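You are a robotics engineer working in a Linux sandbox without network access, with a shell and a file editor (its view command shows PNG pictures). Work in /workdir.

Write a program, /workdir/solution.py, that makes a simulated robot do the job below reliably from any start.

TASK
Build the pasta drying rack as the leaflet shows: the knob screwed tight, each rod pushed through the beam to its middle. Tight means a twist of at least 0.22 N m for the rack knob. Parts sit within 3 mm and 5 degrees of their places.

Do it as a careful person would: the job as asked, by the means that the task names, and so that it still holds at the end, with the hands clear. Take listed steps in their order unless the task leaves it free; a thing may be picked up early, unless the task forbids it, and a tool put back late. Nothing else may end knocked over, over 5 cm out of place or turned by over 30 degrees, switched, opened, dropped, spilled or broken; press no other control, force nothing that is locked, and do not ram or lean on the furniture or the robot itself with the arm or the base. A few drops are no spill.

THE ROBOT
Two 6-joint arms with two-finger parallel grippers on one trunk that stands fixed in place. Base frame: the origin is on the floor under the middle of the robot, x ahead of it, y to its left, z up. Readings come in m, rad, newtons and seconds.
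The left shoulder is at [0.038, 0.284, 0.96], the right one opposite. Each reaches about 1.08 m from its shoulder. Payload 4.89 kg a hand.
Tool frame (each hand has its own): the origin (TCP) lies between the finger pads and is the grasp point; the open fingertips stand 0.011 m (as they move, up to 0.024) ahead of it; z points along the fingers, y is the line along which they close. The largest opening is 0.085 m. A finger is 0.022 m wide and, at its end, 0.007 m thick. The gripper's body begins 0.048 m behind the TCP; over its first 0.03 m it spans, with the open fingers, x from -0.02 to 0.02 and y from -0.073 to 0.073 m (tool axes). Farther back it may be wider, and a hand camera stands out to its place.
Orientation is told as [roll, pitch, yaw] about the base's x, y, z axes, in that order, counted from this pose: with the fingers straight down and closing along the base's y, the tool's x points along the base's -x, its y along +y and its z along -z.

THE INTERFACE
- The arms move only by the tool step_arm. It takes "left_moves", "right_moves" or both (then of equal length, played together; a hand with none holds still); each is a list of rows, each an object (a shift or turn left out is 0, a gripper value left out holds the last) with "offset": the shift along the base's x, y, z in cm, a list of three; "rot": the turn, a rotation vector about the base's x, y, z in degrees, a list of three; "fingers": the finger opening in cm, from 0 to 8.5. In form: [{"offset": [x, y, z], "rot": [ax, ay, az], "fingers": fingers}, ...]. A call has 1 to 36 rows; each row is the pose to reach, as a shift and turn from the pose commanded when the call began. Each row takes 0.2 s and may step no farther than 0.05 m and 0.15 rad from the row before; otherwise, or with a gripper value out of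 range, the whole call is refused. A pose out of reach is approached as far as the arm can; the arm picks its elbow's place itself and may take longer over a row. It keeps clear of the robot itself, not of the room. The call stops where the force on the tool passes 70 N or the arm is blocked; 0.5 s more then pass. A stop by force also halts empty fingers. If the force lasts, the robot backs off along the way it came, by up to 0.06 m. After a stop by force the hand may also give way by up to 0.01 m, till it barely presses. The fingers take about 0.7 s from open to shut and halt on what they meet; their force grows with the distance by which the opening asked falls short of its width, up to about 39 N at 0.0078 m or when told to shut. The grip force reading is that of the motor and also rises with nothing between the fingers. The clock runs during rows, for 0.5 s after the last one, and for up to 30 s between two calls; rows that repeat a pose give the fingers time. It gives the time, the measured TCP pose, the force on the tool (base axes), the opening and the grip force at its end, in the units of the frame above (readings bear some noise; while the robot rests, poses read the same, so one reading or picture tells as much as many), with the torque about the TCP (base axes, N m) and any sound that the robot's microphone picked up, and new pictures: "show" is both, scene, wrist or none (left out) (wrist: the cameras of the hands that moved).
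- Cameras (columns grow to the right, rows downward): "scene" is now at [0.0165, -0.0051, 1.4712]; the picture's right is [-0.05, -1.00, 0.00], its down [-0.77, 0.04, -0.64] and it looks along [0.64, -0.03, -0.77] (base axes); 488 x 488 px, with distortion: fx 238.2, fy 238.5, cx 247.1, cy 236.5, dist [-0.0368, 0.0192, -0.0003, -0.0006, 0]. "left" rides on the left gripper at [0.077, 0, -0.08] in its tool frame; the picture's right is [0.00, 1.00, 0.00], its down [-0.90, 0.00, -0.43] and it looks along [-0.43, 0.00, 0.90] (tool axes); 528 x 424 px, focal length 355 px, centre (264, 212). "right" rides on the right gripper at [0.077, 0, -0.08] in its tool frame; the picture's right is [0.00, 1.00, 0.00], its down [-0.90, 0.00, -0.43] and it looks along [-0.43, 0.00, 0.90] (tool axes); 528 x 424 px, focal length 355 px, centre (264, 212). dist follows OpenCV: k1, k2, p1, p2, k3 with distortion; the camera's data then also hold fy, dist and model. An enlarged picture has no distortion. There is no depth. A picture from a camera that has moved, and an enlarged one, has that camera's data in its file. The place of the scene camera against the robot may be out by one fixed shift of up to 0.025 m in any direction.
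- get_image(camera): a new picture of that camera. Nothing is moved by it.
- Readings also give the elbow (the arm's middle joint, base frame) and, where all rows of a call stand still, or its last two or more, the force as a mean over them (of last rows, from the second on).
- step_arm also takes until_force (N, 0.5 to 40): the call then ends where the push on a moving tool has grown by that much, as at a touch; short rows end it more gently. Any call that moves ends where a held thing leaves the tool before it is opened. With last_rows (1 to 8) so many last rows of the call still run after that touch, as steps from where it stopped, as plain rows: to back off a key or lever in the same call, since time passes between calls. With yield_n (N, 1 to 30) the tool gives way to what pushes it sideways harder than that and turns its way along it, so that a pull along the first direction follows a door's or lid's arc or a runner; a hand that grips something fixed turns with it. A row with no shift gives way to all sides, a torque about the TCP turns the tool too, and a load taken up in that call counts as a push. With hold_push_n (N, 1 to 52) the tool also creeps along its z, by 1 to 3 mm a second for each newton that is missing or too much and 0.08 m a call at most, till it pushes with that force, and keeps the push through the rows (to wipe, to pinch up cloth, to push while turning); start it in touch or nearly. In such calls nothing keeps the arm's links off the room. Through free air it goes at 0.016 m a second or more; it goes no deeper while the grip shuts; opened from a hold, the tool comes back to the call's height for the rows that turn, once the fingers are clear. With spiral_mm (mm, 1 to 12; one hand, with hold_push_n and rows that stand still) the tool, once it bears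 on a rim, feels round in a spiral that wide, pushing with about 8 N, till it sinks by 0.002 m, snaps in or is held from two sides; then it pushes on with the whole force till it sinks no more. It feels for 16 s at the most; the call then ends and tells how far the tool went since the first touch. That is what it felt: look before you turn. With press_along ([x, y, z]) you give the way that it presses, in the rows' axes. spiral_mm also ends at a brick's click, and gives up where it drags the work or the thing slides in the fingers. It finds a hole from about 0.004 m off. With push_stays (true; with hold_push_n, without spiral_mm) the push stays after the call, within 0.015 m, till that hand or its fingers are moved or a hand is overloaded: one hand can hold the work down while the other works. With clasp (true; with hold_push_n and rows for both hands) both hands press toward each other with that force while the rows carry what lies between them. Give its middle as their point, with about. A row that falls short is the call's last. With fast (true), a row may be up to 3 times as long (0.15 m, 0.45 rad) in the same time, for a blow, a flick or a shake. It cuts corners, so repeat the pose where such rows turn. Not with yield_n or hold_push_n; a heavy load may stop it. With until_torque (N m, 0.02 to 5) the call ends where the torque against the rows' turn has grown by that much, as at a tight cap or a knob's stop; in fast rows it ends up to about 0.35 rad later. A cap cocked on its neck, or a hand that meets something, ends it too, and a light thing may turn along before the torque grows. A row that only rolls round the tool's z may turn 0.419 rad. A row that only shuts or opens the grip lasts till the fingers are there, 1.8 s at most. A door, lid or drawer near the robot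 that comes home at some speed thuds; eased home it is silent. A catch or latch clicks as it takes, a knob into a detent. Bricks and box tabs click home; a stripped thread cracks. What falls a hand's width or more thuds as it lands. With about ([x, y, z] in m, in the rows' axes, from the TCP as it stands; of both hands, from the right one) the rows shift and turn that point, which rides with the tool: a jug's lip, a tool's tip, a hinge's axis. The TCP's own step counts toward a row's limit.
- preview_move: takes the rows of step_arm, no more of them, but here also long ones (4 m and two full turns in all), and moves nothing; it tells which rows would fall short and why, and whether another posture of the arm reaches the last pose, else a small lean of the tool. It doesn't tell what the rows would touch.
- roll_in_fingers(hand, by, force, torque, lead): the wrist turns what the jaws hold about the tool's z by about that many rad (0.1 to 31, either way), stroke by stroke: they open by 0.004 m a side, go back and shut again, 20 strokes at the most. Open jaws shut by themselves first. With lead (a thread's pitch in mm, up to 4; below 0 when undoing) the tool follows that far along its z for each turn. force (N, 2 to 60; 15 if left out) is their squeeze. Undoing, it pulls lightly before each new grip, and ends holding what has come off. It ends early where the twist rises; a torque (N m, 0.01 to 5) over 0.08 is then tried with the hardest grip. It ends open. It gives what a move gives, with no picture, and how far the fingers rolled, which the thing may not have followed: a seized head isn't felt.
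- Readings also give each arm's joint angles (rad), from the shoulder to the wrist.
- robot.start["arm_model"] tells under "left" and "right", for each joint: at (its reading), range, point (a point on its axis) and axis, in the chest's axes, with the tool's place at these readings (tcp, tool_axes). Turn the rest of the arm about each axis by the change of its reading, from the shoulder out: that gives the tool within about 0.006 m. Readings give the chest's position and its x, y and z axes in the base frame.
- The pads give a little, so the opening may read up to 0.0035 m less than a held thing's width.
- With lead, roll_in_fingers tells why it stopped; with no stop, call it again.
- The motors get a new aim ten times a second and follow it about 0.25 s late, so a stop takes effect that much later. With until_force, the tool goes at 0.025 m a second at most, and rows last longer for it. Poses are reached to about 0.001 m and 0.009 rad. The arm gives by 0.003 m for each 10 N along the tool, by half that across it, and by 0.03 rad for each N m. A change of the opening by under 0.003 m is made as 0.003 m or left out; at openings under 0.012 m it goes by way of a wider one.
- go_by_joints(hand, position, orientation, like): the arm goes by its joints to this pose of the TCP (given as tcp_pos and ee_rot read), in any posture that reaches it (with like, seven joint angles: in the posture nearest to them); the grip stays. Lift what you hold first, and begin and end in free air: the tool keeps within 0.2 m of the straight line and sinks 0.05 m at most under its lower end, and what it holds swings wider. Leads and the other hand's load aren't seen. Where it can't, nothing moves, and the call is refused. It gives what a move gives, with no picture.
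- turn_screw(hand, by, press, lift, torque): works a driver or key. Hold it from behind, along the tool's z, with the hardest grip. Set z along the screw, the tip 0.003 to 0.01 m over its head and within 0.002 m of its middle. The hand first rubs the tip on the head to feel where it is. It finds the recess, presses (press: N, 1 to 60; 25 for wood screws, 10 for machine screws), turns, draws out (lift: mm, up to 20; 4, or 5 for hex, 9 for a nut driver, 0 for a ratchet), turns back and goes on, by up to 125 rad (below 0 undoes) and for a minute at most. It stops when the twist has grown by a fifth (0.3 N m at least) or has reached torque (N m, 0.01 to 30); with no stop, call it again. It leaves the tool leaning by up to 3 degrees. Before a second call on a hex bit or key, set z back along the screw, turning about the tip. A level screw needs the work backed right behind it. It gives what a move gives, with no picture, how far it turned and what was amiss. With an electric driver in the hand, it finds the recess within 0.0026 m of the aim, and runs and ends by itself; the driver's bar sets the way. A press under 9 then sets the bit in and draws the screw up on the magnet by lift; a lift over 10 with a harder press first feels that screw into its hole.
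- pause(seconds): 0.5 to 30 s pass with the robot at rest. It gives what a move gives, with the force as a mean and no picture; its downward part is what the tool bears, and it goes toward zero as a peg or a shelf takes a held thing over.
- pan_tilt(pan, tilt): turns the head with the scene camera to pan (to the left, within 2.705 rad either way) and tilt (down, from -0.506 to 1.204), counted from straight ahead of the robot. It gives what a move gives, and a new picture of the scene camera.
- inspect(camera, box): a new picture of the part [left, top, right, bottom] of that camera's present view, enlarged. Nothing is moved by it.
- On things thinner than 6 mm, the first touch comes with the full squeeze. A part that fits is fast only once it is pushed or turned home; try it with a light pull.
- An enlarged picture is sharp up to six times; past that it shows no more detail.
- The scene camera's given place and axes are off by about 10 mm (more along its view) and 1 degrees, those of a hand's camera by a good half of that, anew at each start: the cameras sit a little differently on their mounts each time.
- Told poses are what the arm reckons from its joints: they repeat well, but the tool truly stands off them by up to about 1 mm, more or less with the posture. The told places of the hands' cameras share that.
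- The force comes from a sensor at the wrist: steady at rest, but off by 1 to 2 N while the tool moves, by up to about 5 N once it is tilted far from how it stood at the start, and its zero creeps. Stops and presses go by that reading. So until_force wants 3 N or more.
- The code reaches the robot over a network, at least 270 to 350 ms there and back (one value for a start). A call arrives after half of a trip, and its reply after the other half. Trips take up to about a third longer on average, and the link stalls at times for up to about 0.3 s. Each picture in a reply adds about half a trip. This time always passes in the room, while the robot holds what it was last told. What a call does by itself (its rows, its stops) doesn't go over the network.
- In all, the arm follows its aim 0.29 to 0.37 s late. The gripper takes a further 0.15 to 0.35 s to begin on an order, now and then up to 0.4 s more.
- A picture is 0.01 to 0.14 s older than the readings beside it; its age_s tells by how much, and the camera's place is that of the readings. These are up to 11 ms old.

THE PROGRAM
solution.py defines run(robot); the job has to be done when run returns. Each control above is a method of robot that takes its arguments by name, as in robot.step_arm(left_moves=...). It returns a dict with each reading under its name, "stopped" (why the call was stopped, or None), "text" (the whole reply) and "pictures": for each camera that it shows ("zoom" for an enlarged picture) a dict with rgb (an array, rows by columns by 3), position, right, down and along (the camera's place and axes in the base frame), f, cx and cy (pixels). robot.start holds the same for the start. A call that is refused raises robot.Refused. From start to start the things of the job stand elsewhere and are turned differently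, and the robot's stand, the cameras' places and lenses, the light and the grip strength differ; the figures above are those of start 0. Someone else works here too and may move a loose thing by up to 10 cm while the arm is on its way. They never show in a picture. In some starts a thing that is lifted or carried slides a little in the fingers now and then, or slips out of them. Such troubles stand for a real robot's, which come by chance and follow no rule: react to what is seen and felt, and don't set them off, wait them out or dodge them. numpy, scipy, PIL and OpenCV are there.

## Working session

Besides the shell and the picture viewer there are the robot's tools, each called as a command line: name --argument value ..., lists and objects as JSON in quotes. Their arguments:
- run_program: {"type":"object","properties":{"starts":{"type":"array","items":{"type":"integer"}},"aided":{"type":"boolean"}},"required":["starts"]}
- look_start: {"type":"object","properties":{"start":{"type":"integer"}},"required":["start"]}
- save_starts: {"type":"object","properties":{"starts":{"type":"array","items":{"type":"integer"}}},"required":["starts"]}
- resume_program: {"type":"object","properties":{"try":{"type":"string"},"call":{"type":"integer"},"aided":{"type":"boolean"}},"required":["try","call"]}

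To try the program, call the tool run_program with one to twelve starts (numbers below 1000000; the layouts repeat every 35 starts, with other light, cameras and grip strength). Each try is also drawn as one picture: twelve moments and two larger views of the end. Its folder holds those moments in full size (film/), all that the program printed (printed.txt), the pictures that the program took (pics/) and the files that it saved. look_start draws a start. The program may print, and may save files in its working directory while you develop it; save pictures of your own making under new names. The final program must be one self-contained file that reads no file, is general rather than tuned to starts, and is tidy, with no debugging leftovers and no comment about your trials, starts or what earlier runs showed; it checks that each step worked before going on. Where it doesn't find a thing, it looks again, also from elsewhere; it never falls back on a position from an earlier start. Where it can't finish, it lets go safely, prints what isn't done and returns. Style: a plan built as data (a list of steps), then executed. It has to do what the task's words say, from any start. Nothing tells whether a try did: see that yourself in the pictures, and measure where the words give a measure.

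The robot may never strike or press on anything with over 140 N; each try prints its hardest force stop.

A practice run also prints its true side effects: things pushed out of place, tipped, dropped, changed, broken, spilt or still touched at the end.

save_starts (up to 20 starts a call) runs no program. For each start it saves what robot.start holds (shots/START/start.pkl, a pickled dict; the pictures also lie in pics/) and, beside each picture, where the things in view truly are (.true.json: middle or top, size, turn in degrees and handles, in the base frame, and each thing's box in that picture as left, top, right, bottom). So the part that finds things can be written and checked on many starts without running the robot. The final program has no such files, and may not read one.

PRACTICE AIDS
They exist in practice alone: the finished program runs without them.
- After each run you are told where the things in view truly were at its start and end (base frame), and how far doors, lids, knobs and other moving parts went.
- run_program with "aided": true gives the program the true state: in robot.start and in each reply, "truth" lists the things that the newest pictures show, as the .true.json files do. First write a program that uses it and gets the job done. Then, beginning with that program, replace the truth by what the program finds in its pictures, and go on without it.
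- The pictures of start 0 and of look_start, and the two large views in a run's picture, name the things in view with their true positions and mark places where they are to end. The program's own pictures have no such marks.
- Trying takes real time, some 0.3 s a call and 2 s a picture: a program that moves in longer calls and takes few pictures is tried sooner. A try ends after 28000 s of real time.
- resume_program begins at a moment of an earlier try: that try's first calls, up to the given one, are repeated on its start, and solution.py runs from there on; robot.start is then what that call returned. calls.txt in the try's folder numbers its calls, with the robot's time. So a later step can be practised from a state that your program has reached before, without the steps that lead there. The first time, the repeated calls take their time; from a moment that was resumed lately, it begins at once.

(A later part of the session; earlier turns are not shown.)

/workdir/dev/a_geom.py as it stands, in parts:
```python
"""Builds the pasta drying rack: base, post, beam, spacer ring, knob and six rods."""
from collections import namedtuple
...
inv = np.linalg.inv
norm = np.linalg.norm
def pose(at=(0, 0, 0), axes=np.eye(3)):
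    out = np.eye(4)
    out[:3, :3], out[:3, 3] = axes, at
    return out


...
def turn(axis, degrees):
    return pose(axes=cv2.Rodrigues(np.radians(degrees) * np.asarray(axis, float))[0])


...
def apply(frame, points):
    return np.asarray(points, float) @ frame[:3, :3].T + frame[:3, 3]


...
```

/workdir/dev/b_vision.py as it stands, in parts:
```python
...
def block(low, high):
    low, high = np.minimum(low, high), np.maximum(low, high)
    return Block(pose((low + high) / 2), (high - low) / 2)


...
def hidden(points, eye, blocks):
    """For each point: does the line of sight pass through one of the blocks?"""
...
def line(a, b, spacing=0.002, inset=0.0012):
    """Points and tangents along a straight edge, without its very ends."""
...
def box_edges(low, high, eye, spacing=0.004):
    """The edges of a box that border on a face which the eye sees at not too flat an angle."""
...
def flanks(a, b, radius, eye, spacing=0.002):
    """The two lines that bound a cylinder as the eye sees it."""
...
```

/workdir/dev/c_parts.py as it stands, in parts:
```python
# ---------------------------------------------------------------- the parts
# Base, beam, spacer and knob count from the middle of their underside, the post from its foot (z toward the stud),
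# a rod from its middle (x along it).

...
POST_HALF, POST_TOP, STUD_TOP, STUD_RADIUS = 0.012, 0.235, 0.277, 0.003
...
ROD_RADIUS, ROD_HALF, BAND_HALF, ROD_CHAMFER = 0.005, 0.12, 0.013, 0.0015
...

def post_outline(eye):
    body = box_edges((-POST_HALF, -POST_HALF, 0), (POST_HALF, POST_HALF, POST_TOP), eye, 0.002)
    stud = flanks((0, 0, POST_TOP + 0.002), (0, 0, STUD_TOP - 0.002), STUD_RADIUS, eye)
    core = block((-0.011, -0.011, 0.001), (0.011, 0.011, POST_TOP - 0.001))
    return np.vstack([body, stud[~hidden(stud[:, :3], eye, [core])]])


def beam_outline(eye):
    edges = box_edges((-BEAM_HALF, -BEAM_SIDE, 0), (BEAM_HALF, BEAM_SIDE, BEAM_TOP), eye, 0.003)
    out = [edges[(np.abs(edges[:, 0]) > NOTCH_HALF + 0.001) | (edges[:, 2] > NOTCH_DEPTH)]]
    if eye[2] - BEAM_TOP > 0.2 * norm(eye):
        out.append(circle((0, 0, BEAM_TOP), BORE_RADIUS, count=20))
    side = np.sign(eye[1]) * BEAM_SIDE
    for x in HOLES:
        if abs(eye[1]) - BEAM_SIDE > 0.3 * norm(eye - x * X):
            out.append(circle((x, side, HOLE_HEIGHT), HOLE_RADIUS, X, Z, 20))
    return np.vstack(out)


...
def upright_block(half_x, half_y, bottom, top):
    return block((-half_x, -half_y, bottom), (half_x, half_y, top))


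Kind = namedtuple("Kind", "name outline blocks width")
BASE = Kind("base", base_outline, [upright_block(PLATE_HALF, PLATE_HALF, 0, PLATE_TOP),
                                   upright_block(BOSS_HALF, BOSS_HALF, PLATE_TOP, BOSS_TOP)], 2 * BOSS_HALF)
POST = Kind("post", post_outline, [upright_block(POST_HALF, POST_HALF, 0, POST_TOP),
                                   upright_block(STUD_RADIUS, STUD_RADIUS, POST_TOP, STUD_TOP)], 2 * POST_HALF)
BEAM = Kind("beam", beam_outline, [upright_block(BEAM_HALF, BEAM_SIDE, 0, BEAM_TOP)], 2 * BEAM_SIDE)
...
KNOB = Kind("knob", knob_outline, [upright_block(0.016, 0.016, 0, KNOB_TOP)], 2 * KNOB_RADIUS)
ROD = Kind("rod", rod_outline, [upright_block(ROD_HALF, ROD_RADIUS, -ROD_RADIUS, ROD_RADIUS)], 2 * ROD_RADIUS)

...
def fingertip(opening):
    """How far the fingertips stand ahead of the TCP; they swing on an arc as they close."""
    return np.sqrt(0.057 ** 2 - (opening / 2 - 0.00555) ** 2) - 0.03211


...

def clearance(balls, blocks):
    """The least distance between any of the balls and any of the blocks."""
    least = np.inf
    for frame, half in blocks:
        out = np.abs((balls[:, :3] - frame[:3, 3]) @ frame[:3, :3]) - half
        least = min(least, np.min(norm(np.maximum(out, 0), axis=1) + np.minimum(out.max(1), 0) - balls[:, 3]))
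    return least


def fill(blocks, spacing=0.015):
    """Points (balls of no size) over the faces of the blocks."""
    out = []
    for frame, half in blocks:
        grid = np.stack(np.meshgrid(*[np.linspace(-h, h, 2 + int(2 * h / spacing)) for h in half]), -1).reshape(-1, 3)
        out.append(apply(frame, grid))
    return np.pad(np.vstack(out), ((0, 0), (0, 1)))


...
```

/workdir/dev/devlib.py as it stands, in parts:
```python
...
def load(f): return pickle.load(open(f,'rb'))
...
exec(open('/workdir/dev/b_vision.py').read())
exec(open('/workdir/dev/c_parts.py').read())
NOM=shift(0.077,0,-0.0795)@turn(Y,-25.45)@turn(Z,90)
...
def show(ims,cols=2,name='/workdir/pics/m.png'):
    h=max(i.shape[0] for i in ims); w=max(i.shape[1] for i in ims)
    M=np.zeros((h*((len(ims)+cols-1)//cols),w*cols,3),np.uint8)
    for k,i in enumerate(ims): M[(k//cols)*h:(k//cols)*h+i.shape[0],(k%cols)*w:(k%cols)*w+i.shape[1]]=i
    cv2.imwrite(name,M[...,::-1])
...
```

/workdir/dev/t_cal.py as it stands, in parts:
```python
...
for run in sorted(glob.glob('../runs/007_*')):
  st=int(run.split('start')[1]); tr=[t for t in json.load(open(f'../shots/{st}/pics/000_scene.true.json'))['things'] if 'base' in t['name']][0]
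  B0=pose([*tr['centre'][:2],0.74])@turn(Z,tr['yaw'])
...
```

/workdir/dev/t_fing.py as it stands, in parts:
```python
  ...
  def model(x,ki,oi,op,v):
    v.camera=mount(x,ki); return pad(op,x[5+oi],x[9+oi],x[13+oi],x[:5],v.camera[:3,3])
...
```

```bash
cd /workdir/dev; cat pm.py mont.py; cat > t_lay.py <<'E'
from devlib import *
ims=[]
for st in range(20):
    T=json.load(open(f'../shots/{st}/pics/000_scene.true.json'))['things']
    im=np.full((330,400,3),255,np.uint8)
    def P(p): return (int(200-p[1]*330),int(330-(p[0]-0.45)*330))
    for x in (0.6,0.7,0.8,0.9,1.0): cv2.line(im,P((x,-.6)),P((x,.6)),(220,220,220))
    cv2.line(im,P((.5,0)),P((1.3,0)),(220,220,220))
    for t in T:
        n=t['name']; c=np.array(t['centre']); s=t['size']; yaw=t['yaw']
        if t['tilt']==90: s=[s[2],s[0]]; yaw+=90
        if n=='leaflet': continue
        F=pose(c)@turn(Z,yaw)
        pts=apply(F,[[s[0]/2*a,s[1]/2*b,0] for a,b in((1,1),(1,-1),(-1,-1),(-1,1))])
        cv2.polylines(im,[np.array([P(p) for p in pts])],True,{'rack knob':(120,50,0),'spacer ring':(0,0,255),'rack post':(255,0,0),'rack beam':(0,160,0)}.get(n,(0,0,0)))
    cv2.putText(im,str(st),(5,60),0,1,(0,0,0),2)
    ims.append(im[40:300])
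show(ims,4)
E
python t_lay.py
```

```text
import sys,pickle
from PIL import Image, ImageDraw
out=sys.argv[1]; cols=int(sys.argv[2]); sc=float(sys.argv[3]); fs=sys.argv[4:]
ims=[Image.fromarray(pickle.load(open(f,'rb'))['pic']['rgb']) if f.endswith('pkl') else Image.open(f).convert('RGB') for f in fs]
ims=[i.resize((int(i.size[0]*sc),int(i.size[1]*sc)),Image.LANCZOS) for i in ims]
w=max(i.size[0] for i in ims); h=max(i.size[1] for i in ims)
M=Image.new('RGB',(w*cols,h*((len(ims)+cols-1)//cols)))
for k,i in enumerate(ims):
    ImageDraw.Draw(i).text((2,2),fs[k].split('/')[-1],fill=(255,0,255))
    M.paste(i,((k%cols)*w,(k//cols)*h))
M.save(out)
import sys
from PIL import Image, ImageDraw
out=sys.argv[1]; cols=int(sys.argv[2]); fs=sys.argv[3:]
ims=[Image.open(f).convert('RGB') for f in fs]
w=max(i.size[0] for i in ims); h=max(i.size[1] for i in ims)
M=Image.new('RGB',(w*cols,h*((len(ims)+cols-1)//cols)))
for k,i in enumerate(ims):
    ImageDraw.Draw(i).text((2,2),fs[k].split('/')[-1],fill=(255,0,255))
    M.paste(i,((k%cols)*w,(k//cols)*h))
M.save(out)
```

View /workdir/pics/m.png

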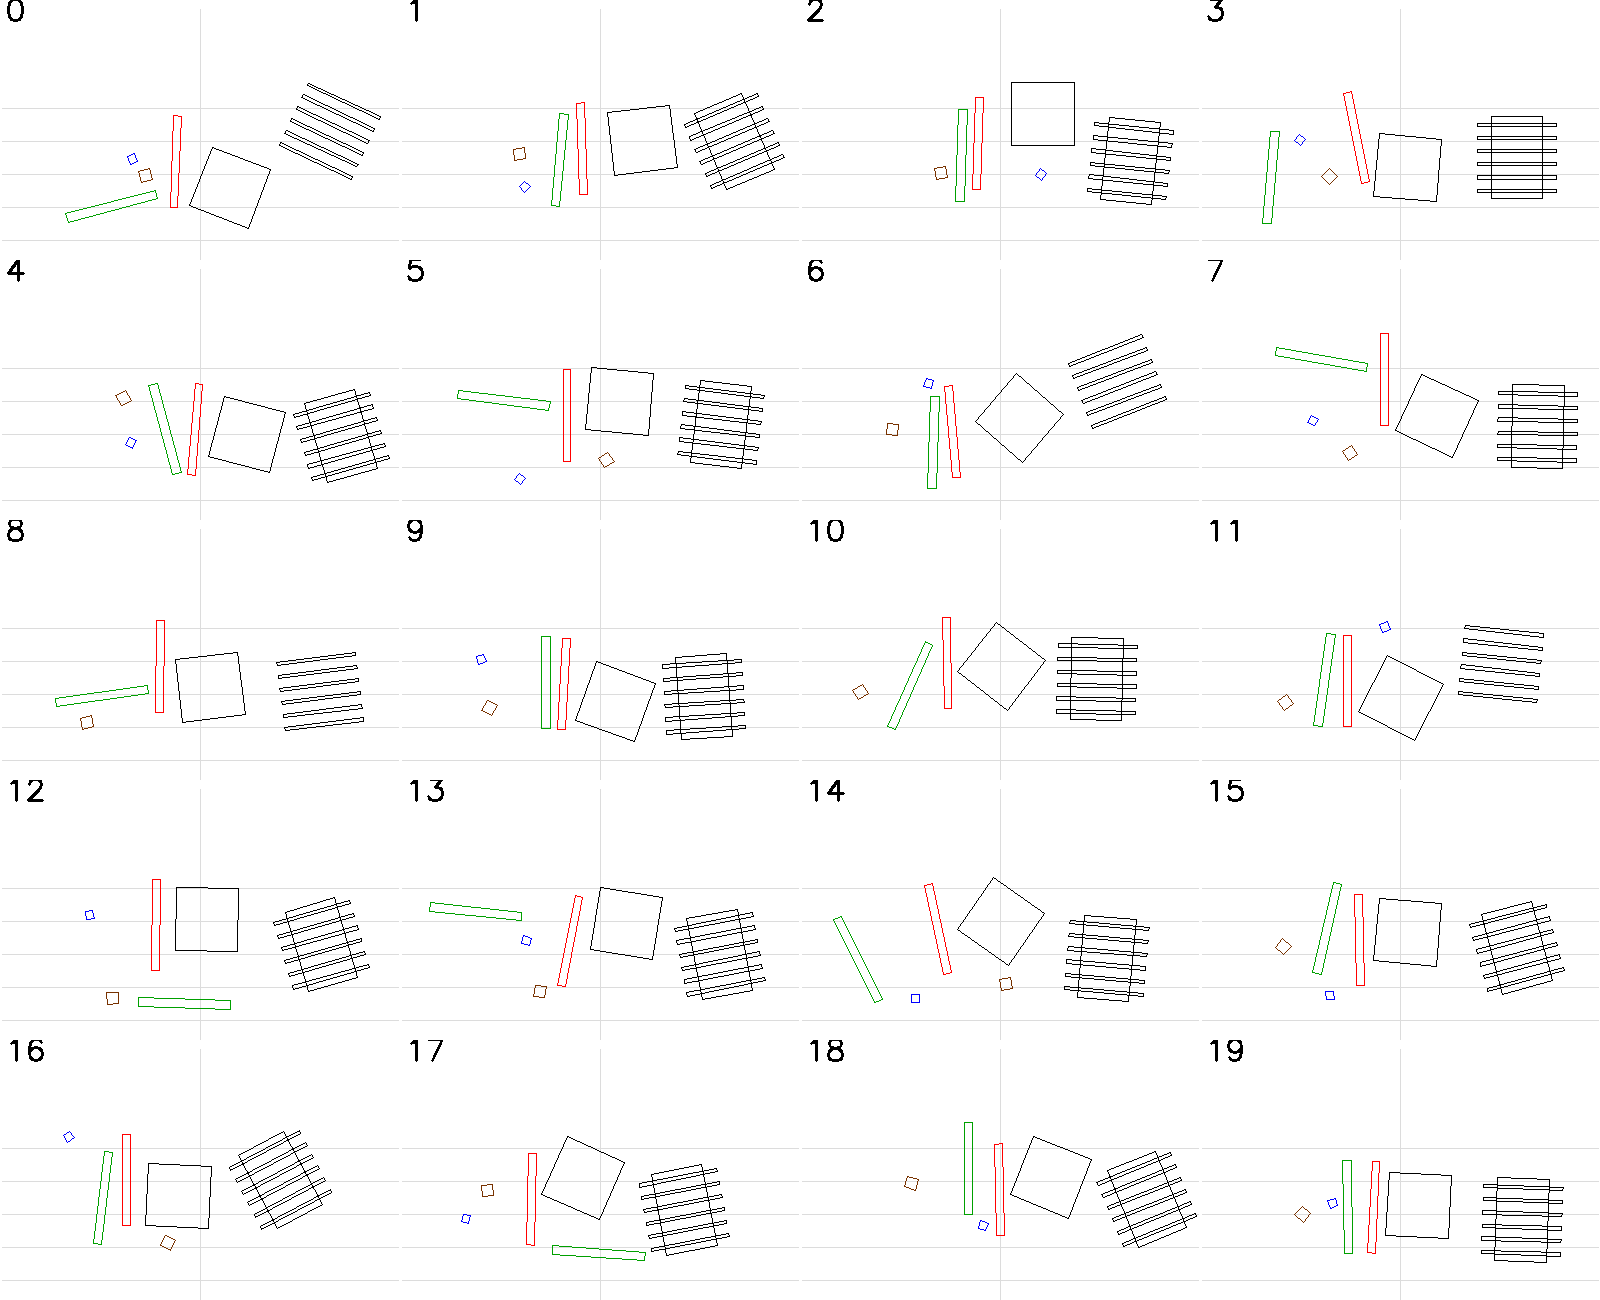

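```bash
cd /workdir; python dev/pm.py pics/m.png 4 0.75 runs/005_start0/p00[1-9]_*.pkl runs/005_start0/p01[0-9]*.pkl runs/005_start0/p02[0-7]*.pkl
```

```text
(no output)
```

View /workdir/pics/m.png

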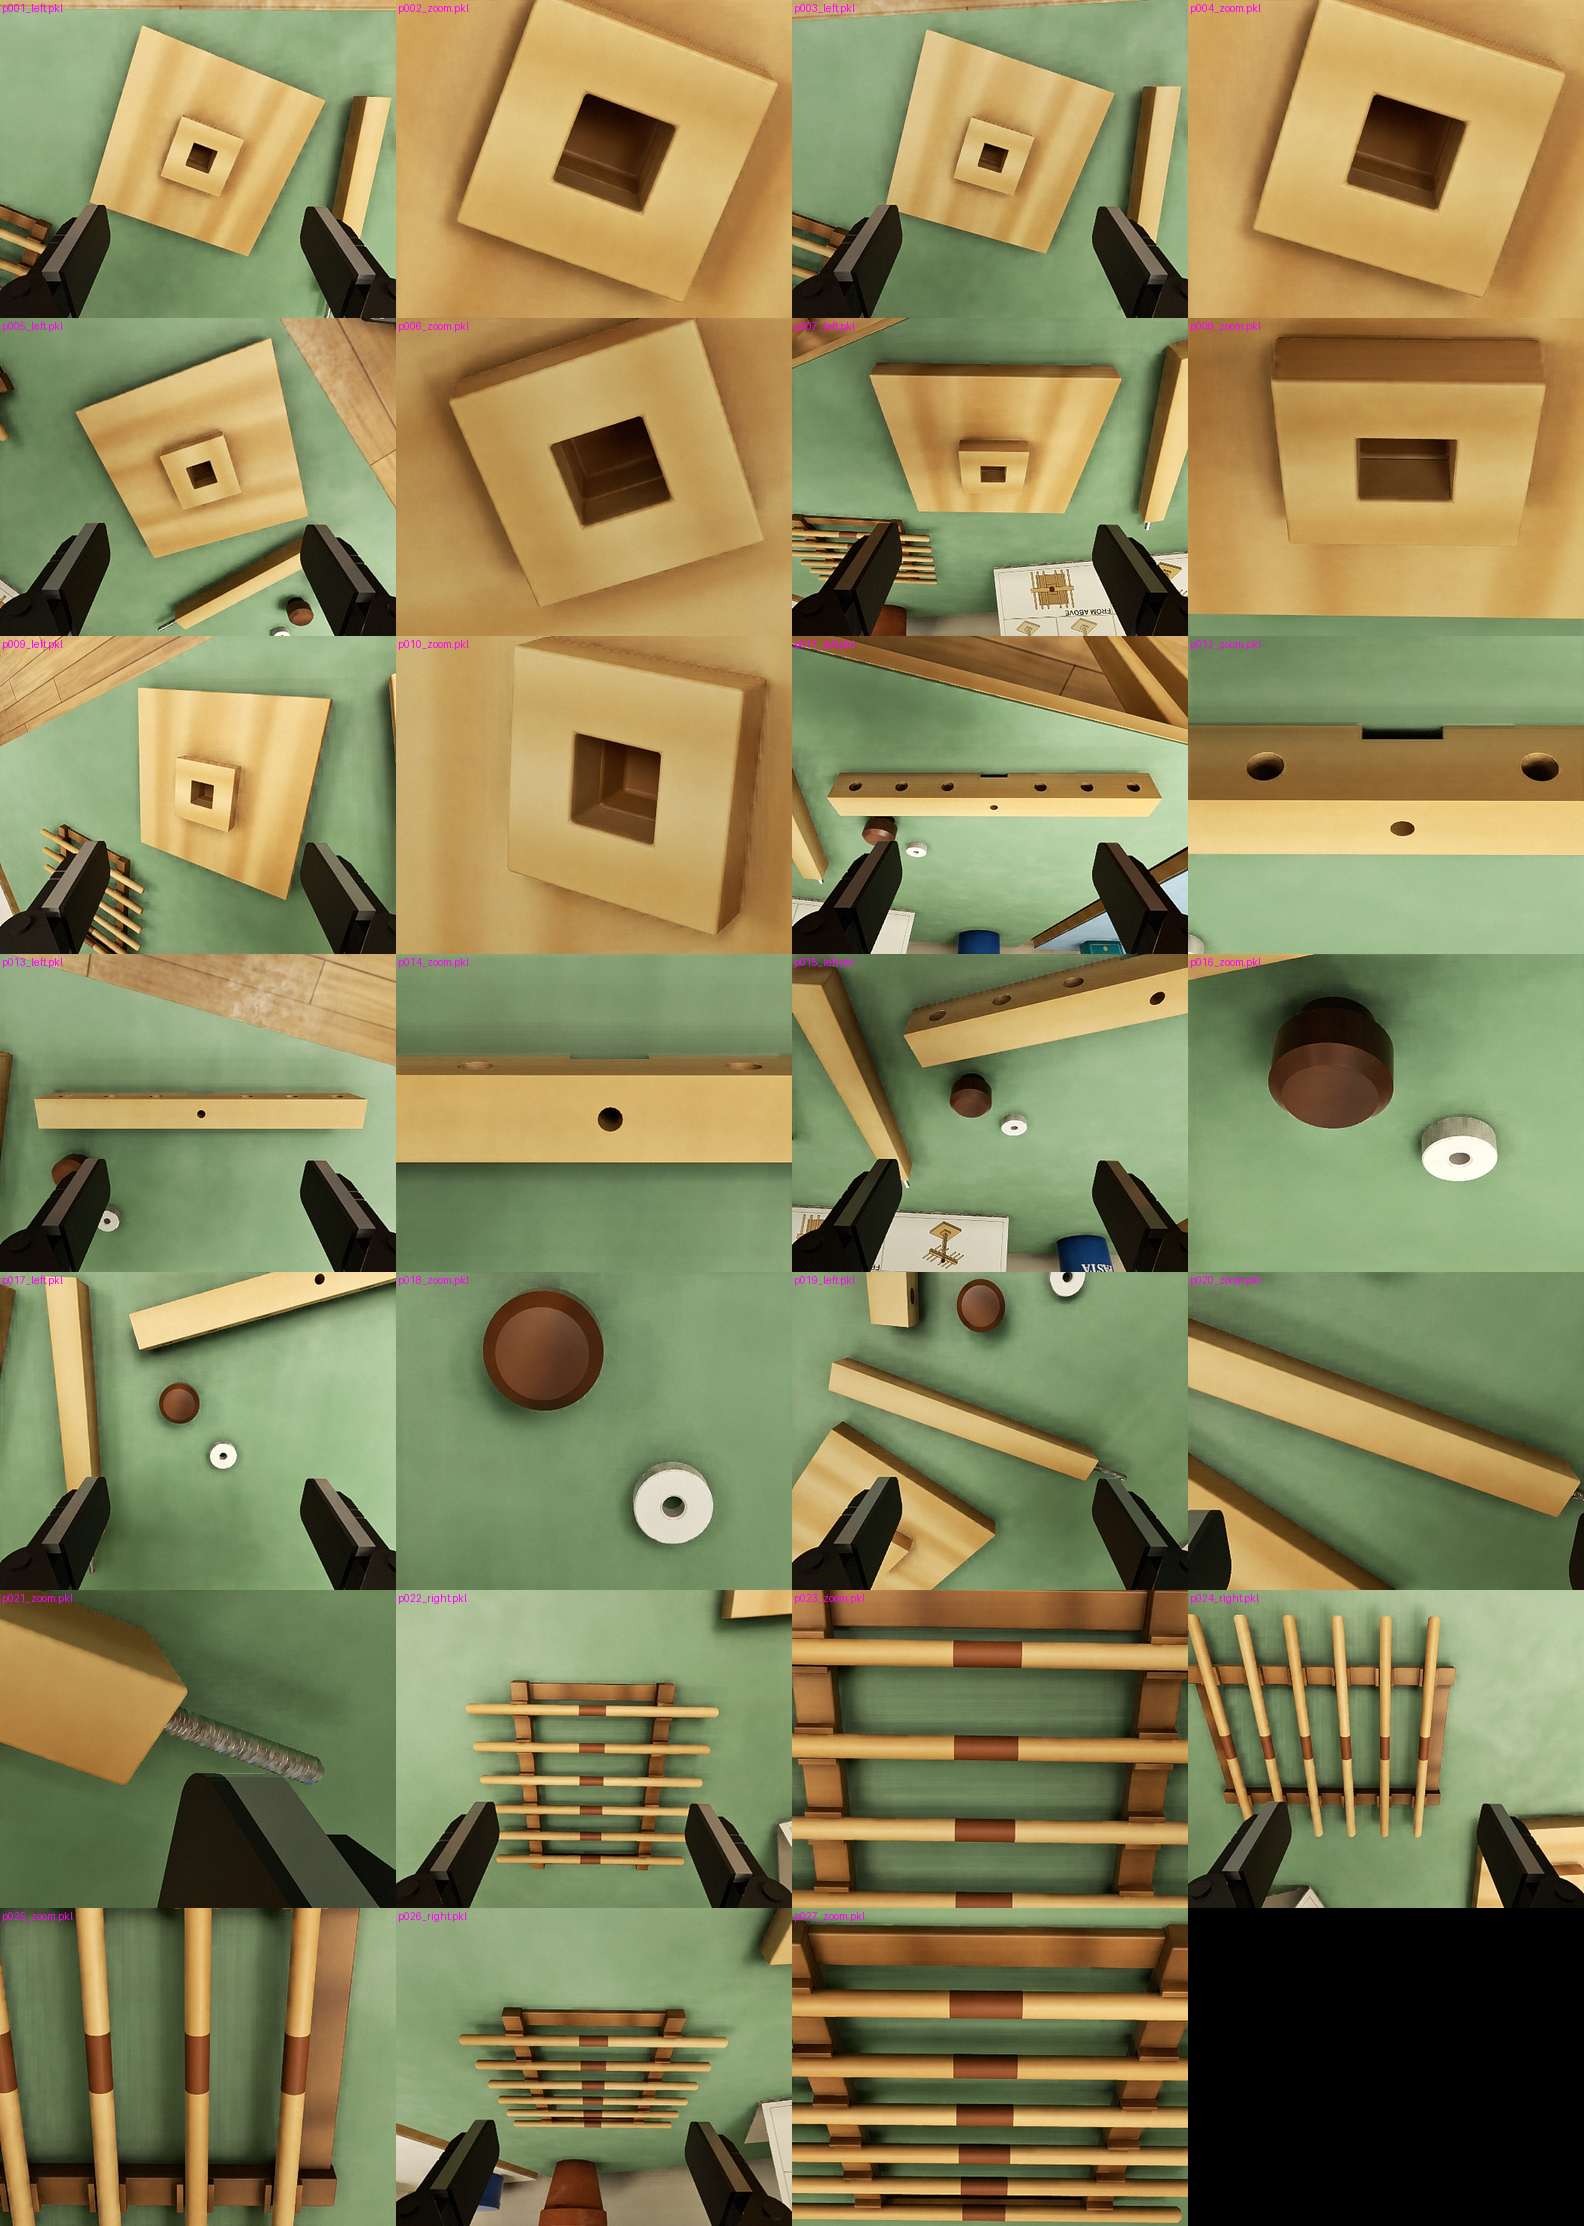

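```bash
cd /workdir/dev; python - <<'E'
import re
s=open('c_parts.py').read()
s=s.replace('''    return np.sqrt(0.057 ** 2 - (opening / 2 - 0.00555) ** 2) - 0.03211''','''    return np.sqrt(0.05643 ** 2 - (opening / 2 - 0.00595) ** 2) - 0.0316''')
s=s.replace('''# Base, beam, spacer and knob count from the middle of their underside, the post from its foot (z toward the stud),
# a rod from its middle (x along it).''','''# Base, beam, spacer and knob count from the middle of their underside, the post from the middle of its foot
# (x toward the stud), a rod from its middle (x along it).''')
a=s.index('def post_outline'); b=s.index('def beam_outline')
s=s[:a]+'''def post_outline(eye):
    body = box_edges((0, -POST_HALF, -POST_HALF), (POST_TOP, POST_HALF, POST_HALF), eye, 0.002)
    stud = flanks((POST_TOP + 0.002) * X, (STUD_TOP - 0.002) * X, STUD_RADIUS, eye)
    core = block((0.001, -0.011, -0.011), (POST_TOP - 0.001, 0.011, 0.011))
    return np.vstack([body, stud[~hidden(stud[:, :3], eye, [core])]])


'''+s[b:]
s=s.replace('''[upright_block(POST_HALF, POST_HALF, 0, POST_TOP),
                                   upright_block(STUD_RADIUS, STUD_RADIUS, POST_TOP, STUD_TOP)]''','''[lying_block(POST_HALF, 0, POST_TOP), lying_block(STUD_RADIUS, POST_TOP, STUD_TOP)]''')
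s=s.replace('''[upright_block(ROD_HALF, ROD_RADIUS, -ROD_RADIUS, ROD_RADIUS)]''','''[lying_block(ROD_RADIUS, -ROD_HALF, ROD_HALF)]''')
s=s.replace('''Kind = namedtuple''','''def lying_block(half, start, end):
    return block((start, -half, -half), (end, half, half))


Kind = namedtuple''')
a=s.index('def clearance'); b=s.index('def fill')
s=s[:a]+'''def carried(frames, balls):
    """The balls at each of these poses."""
    centres = np.einsum("...ij,bj->...bi", frames[..., :3, :3], balls[:, :3]) + frames[..., None, :3, 3]
    return np.concatenate([centres, np.broadcast_to(balls[:, 3:], centres.shape[:-1] + (1,))], -1)


def clearance(balls, blocks):
    """The least distance between any of the balls and any of the blocks."""
    least = np.full(balls.shape[:-2], np.inf)
    for frame, half in blocks:
        out = np.abs((balls[..., :3] - frame[:3, 3]) @ frame[:3, :3]) - half
        apart = norm(np.maximum(out, 0), axis=-1) + np.minimum(out.max(-1), 0) - balls[..., 3]
        least = np.minimum(least, apart.min(-1))
    return least


'''+s[b:]
open('c_parts.py','w').write(s)
E
cat > d_arm.py <<'E'


# ---------------------------------------------------------------- the arms

def spun(vectors, axis, angles):
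    """Vectors turned about an axis, each by its angle."""
    cos, sin = np.cos(angles)[..., None], np.sin(angles)[..., None]
    return vectors * cos + np.cross(axis, vectors) * sin + axis * (vectors @ axis)[..., None] * (1 - cos)


def angle_about(axis, a, b):
    return np.arctan2(np.cross(a, b) @ axis, np.sum(a * b, -1) - (a @ axis) * (b @ axis))


class Arm:
    """The joints of one arm: from angles to poses, and back in the posture in which it starts."""

    def __init__(self, model, chest):
        self.joints = [k for k, axis in enumerate(model["axis"]) if norm(axis) > 0.5]
        self.zero, limits, points, axes = (np.array(model[key])[self.joints] for key in ("at", "range", "point", "axis"))
        self.low, self.high = (limits + (0.08, -0.08)).T
        self.low[2], self.low[4], self.high[4] = 0.3, 0.4, np.pi - 0.4
        self.points, self.axes = points + chest, axes / norm(axes, axis=1)[:, None]
        self.tool = pose(model["tcp"] + np.array(chest), np.array(model["tool_axes"]).T)
        p, a = self.points, self.axes
        self.wrist = p[5] + (p[4] - p[5]) @ a[5] * a[5]
        links = [(2, p[2], p[3], 8), (3, p[3], p[4] + 0.1 * (p[4] - p[3]), 3), (4, p[4], self.wrist, 3)]
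        self.links = [(k, np.pad(np.linspace(start, end, count), ((0, 0), (0, 1)), constant_values=0.058))
                      for k, start, end, count in links]

    def follow(self, angles):
        """The tool's poses at these rows of joint angles, and balls that fill the forearm and the wrist."""
        frames = [np.eye(4)]
        for point, axis, change in zip(self.points, self.axes, (angles - self.zero).T):
            joint = np.tile(np.eye(4), (len(angles), 1, 1))
            joint[:, :3, :3] = Rotation.from_rotvec(change[:, None] * axis).as_matrix()
            joint[:, :3, 3] = point - joint[:, :3, :3] @ point
            frames.append(frames[-1] @ joint)
        return frames[-1] @ self.tool, np.concatenate([carried(frames[k + 1], balls) for k, balls in self.links], 1)

    def solve(self, tools):
        """Joint angles for each of the tool's poses, and whether the arm reaches it."""
        p, a = self.points, self.axes
        up, across = a[0], a[1]
        change = np.asarray(tools) @ inv(self.tool)
        wrist = change[:, :3, :3] @ self.wrist + change[:, :3, 3] - p[0]
        aside = across @ (self.wrist - p[0]) / norm(np.cross(wrist, up), axis=1)
        side = np.sign(angle_about(up, self.wrist - p[0], across))
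        first = angle_about(up, across, wrist) + side * np.arccos(np.clip(aside, -1, 1))
        wrist, last_axis, mark = (spun(v, up, -first) for v in (wrist, change[:, :3, :3] @ a[5], change[:, :3, :3] @ a[4]))
        pitch = angle_about(across, a[4], np.cross(across, last_axis) * np.sign(np.cross(across, a[5]) @ a[4]))
        span = wrist + p[0] - spun(self.wrist - p[3], across, pitch) - p[1]
        upper, fore, span = (v - (v @ across)[..., None] * across for v in (p[2] - p[1], p[3] - p[2], span))
        cos = (np.sum(span ** 2, 1) - upper @ upper - fore @ fore) / (2 * norm(upper) * norm(fore))
        bend = angle_about(across, upper, fore)
        third = np.sign(bend) * np.arccos(np.clip(cos, -1, 1)) - bend
        second = angle_about(across, upper + spun(fore, across, third), span)
        fifth = angle_about(a[4], a[5], spun(last_axis, across, -pitch))
        sixth = angle_about(a[5], a[4], spun(spun(mark, across, -pitch), a[4], -fifth))
        turns = [first, second, third * (a[2] @ across), (pitch - second - third) * (a[3] @ across), fifth, sixth]
        angles = self.low + (self.zero + np.stack(turns, 1) - self.low) % (2 * np.pi)
        return angles, np.all(angles <= self.high, 1) & (np.abs(cos) < 1)


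def find_route(start, goal, free):
    """Joint angles from start to goal, by way of places in between where the straight way isn't free."""
    if free(start, goal):
        return [start, goal]
    chance = np.random.default_rng(0)
    trees = [[start]], [[goal]]
    for attempt in range(500):
        spread = (0.1 + attempt / 400) * np.array([0.6, 0.8, 1.2, 1.2, 0.6, 0.8])
        via = start + chance.uniform(-0.1, 1.1) * (goal - start) + chance.normal(size=6) * spread
        if not free(via, via):
            continue
        links = []
        for tree in trees:
            nearest = sorted(tree, key=lambda way: norm(way[-1] - via) + 0.2 * len(way))[:4]
            links.append(next((way + [via] for way in nearest if free(way[-1], via)), None))
        if all(links):
            way, short = links[0] + links[1][-2::-1], [0]
            while short[-1] < len(way) - 1:
                short.append(next(k for k in range(len(way) - 1, short[-1], -1)
                                  if k == short[-1] + 1 or free(way[short[-1]], way[k])))
            return [way[k] for k in short]
        for tree, link in zip(trees, links):
            if link:
                tree.append(link)
    return None
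E
cat > t_ik.py <<'E'
from devlib import *
exec(open('d_arm.py').read())
import time
for st in (0,5,11):
  d=load(f'../shots/{st}/start.pkl')
  for h in('left','right'):
    A=Arm(d['arm_model'][h],d['chest position'])
    q=np.random.uniform(A.low,A.high,(2000,6)); q[:,1]=np.random.uniform(0,1.2,2000); q[:,2]=np.random.uniform(0.3,2,2000)
    t=time.time(); T,b=A.follow(q); t1=time.time(); q2,ok=A.solve(T); t2=time.time()
    print(st,h,ok.mean(),np.percentile(abs(q2-q).max(1),[50,90,99]),t1-t,t2-t1,b.shape,d['chest position'],d['chest axes'])
for st in range(20):
  d=load(f'../shots/{st}/start.pkl'); print(d['left_tcp_pos'],d['right_tcp_pos'],d['left_ee_rot'],d['right_ee_rot'],d['left_joint angles'],d['head pan, tilt'])
E
python t_ik.py
```

```text
0 left 1.0 [0.     0.0001 0.0002] 0.005841732025146484 0.002352476119995117 (2000, 14, 4) [0.0001, 0.0, 0.96] [[1.0, 0.0, 0.0], [0.0, 1.0, 0.0], [0.0, 0.0, 1.0]]
0 right 1.0 [0.0001 0.0003 0.0006] 0.005101680755615234 0.0021800994873046875 (2000, 14, 4) [0.0001, 0.0, 0.96] [[1.0, 0.0, 0.0], [0.0, 1.0, 0.0], [0.0, 0.0, 1.0]]
5 left 1.0 [0.0001 0.0003 0.0005] 0.0054967403411865234 0.0021364688873291016 (2000, 14, 4) [-0.0001, -0.0002, 0.9599] [[1.0, 0.0, 0.0], [0.0, 1.0, 0.0], [0.0, 0.0, 1.0]]
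5 right 0.9995 [0.0001 0.0002 0.0005] 0.00521397590637207 0.002084970474243164 (2000, 14, 4) [-0.0001, -0.0002, 0.9599] [[1.0, 0.0, 0.0], [0.0, 1.0, 0.0], [0.0, 0.0, 1.0]]
11 left 0.9995 [0.0002 0.0004 0.0009] 0.0049896240234375 0.0020599365234375 (2000, 14, 4) [-0.0001, 0.0, 0.9598] [[1.0, -0.0004, 0.0], [0.0004, 1.0, 0.0], [0.0, 0.0, 1.0]]
11 right 1.0 [0.0002 0.0004 0.0008] 0.004678249359130859 0.002142667770385742 (2000, 14, 4) [-0.0001, 0.0, 0.9598] [[1.0, -0.0004, 0.0], [0.0004, 1.0, 0.0], [0.0, 0.0, 1.0]]
[0.5637, 0.2012, 1.0907] [0.5119, -0.3525, 1.0335] [0.0, 0.0, 0.0] [-0.002, 0.0, 0.0] [0.162, 0.103, 0.0, 1.597, 1.7, 1.571, 0.164] [-0.051, 0.874]
[0.5562, 0.0689, 1.0229] [0.6302, -0.4844, 1.0491] [0.0, 0.0, -0.002] [0.0, 0.0, -0.002] [0.393, 0.274, 0.0, 1.567, 1.84, 1.571, 0.393] [-0.213, 0.785]
[0.6078, 0.1623, 1.0794] [0.5006, -0.3973, 1.0334] [0.0, 0.0, 0.0] [0.0, 0.0, 0.0] [0.216, 0.243, 0.0, 1.461, 1.702, 1.571, 0.216] [-0.058, 0.571]
[0.5372, 0.1589, 1.0673] [0.6196, -0.3843, 1.0387] [0.0, 0.0, 0.0] [-0.002, -0.002, -0.002] [0.251, 0.099, 0.0, 1.66, 1.759, 1.571, 0.251] [-0.042, 0.796]
[0.5479, 0.1179, 1.0693] [0.5133, -0.3645, 1.0867] [-0.002, 0.0, 0.0] [-0.002, 0.001, 0.0] [0.318, 0.169, 0.0, 1.574, 1.744, 1.569, 0.319] [-0.215, 0.768]
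[0.5345, 0.1679, 1.0113] [0.5336, -0.4101, 1.0068] [0.002, 0.002, 0.0] [0.003, 0.003, -0.002] [0.237, 0.119, 0.0, 1.785, 1.904, 1.571, 0.236] [-0.079, 0.787]
[0.5245, 0.1976, 1.0699] [0.5475, -0.3798, 1.0728] [0.0, 0.0, -0.001] [-0.004, 0.0, 0.0] [0.183, 0.028, 0.0, 1.73, 1.758, 1.571, 0.182] [0.019, 0.73]
[0.6049, 0.0766, 1.0197] [0.6203, -0.3675, 1.0016] [0.0, 0.0, 0.0] [0.0, 0.0, 0.0] [0.353, 0.36, 0.0, 1.459, 1.819, 1.571, 0.353] [-0.065, 0.6]
[0.5293, 0.1845, 1.0304] [0.3889, -0.6452, 1.002] [0.0, 0.0, 0.0] [-0.001, -0.002, 0.0] [0.208, 0.075, 0.0, 1.784, 1.859, 1.571, 0.206] [-0.044, 0.693]
[0.622, 0.1344, 0.9878] [0.5514, -0.2676, 1.032] [0.0, 0.0, 0.0] [0.0, 0.002, 0.002] [0.257, 0.349, 0.0, 1.559, 1.908, 1.571, 0.257] [-0.023, 0.97]
[0.5713, 0.226, 0.987] [0.6247, -0.2854, 1.053] [0.0, -0.002, 0.0] [0.0, 0.0, -0.002] [0.115, 0.161, 0.0, 1.805, 1.965, 1.571, 0.115] [0.087, 0.688]
[0.6088, 0.2806, 1.027] [0.5923, -0.3461, 1.0878] [0.0, -0.002, -0.001] [0.0, 0.0, 0.0] [0.009, 0.173, 0.0, 1.682, 1.857, 1.571, 0.009] [-0.037, 0.691]
[0.579, 0.1365, 1.0374] [0.6139, -0.41, 1.0566] [-0.002, 0.002, 0.002] [-0.002, 0.002, 0.0] [0.271, 0.227, 0.0, 1.587, 1.813, 1.569, 0.272] [-0.089, 0.887]
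[0.5365, 0.1637, 1.0063] [0.579, -0.278, 1.0227] [0.0, 0.0, 0.0] [0.0, 0.0, -0.002] [0.243, 0.131, 0.0, 1.787, 1.918, 1.571, 0.244] [-0.061, 0.611]
[0.5369, 0.162, 1.0794] [0.5777, -0.2908, 1.0563] [-0.002, 0.0, 0.002] [0.0, 0.002, 0.0] [0.246, 0.091, 0.0, 1.639, 1.73, 1.571, 0.246] [0.009, 0.752]
[0.6797, 0.2126, 1.0345] [0.6939, -0.3951, 1.0479] [0.0, 0.0, 0.0] [-0.002, 0.002, 0.0] [0.117, 0.374, 0.0, 1.4, 1.775, 1.571, 0.115] [0.007, 0.545]
[0.6012, 0.2773, 0.9918] [0.5784, -0.3324, 1.0404] [-0.002, 0.0, 0.0] [0.0, 0.0, 0.0] [0.016, 0.185, 0.0, 1.761, 1.946, 1.569, 0.016] [-0.059, 0.796]
[0.5242, 0.2, 1.0858] [0.6228, -0.2673, 1.0178] [0.0, 0.0, 0.0] [0.0, 0.0, -0.002] [0.178, 0.017, 0.0, 1.698, 1.716, 1.571, 0.178] [0.035, 0.613]
[0.5573, 0.0529, 1.0439] [0.57, -0.3879, 1.0903] [0.004, 0.002, -0.002] [-0.002, 0.0, 0.0] [0.417, 0.288, 0.0, 1.492, 1.777, 1.573, 0.415] [-0.237, 0.719]
[0.6115, 0.1719, 1.0557] [0.5609, -0.3367, 1.0007] [0.0, 0.002, 0.0] [0.0, 0.0, 0.0] [0.199, 0.25, 0.0, 1.51, 1.759, 1.571, 0.201] [-0.171, 0.658]
```

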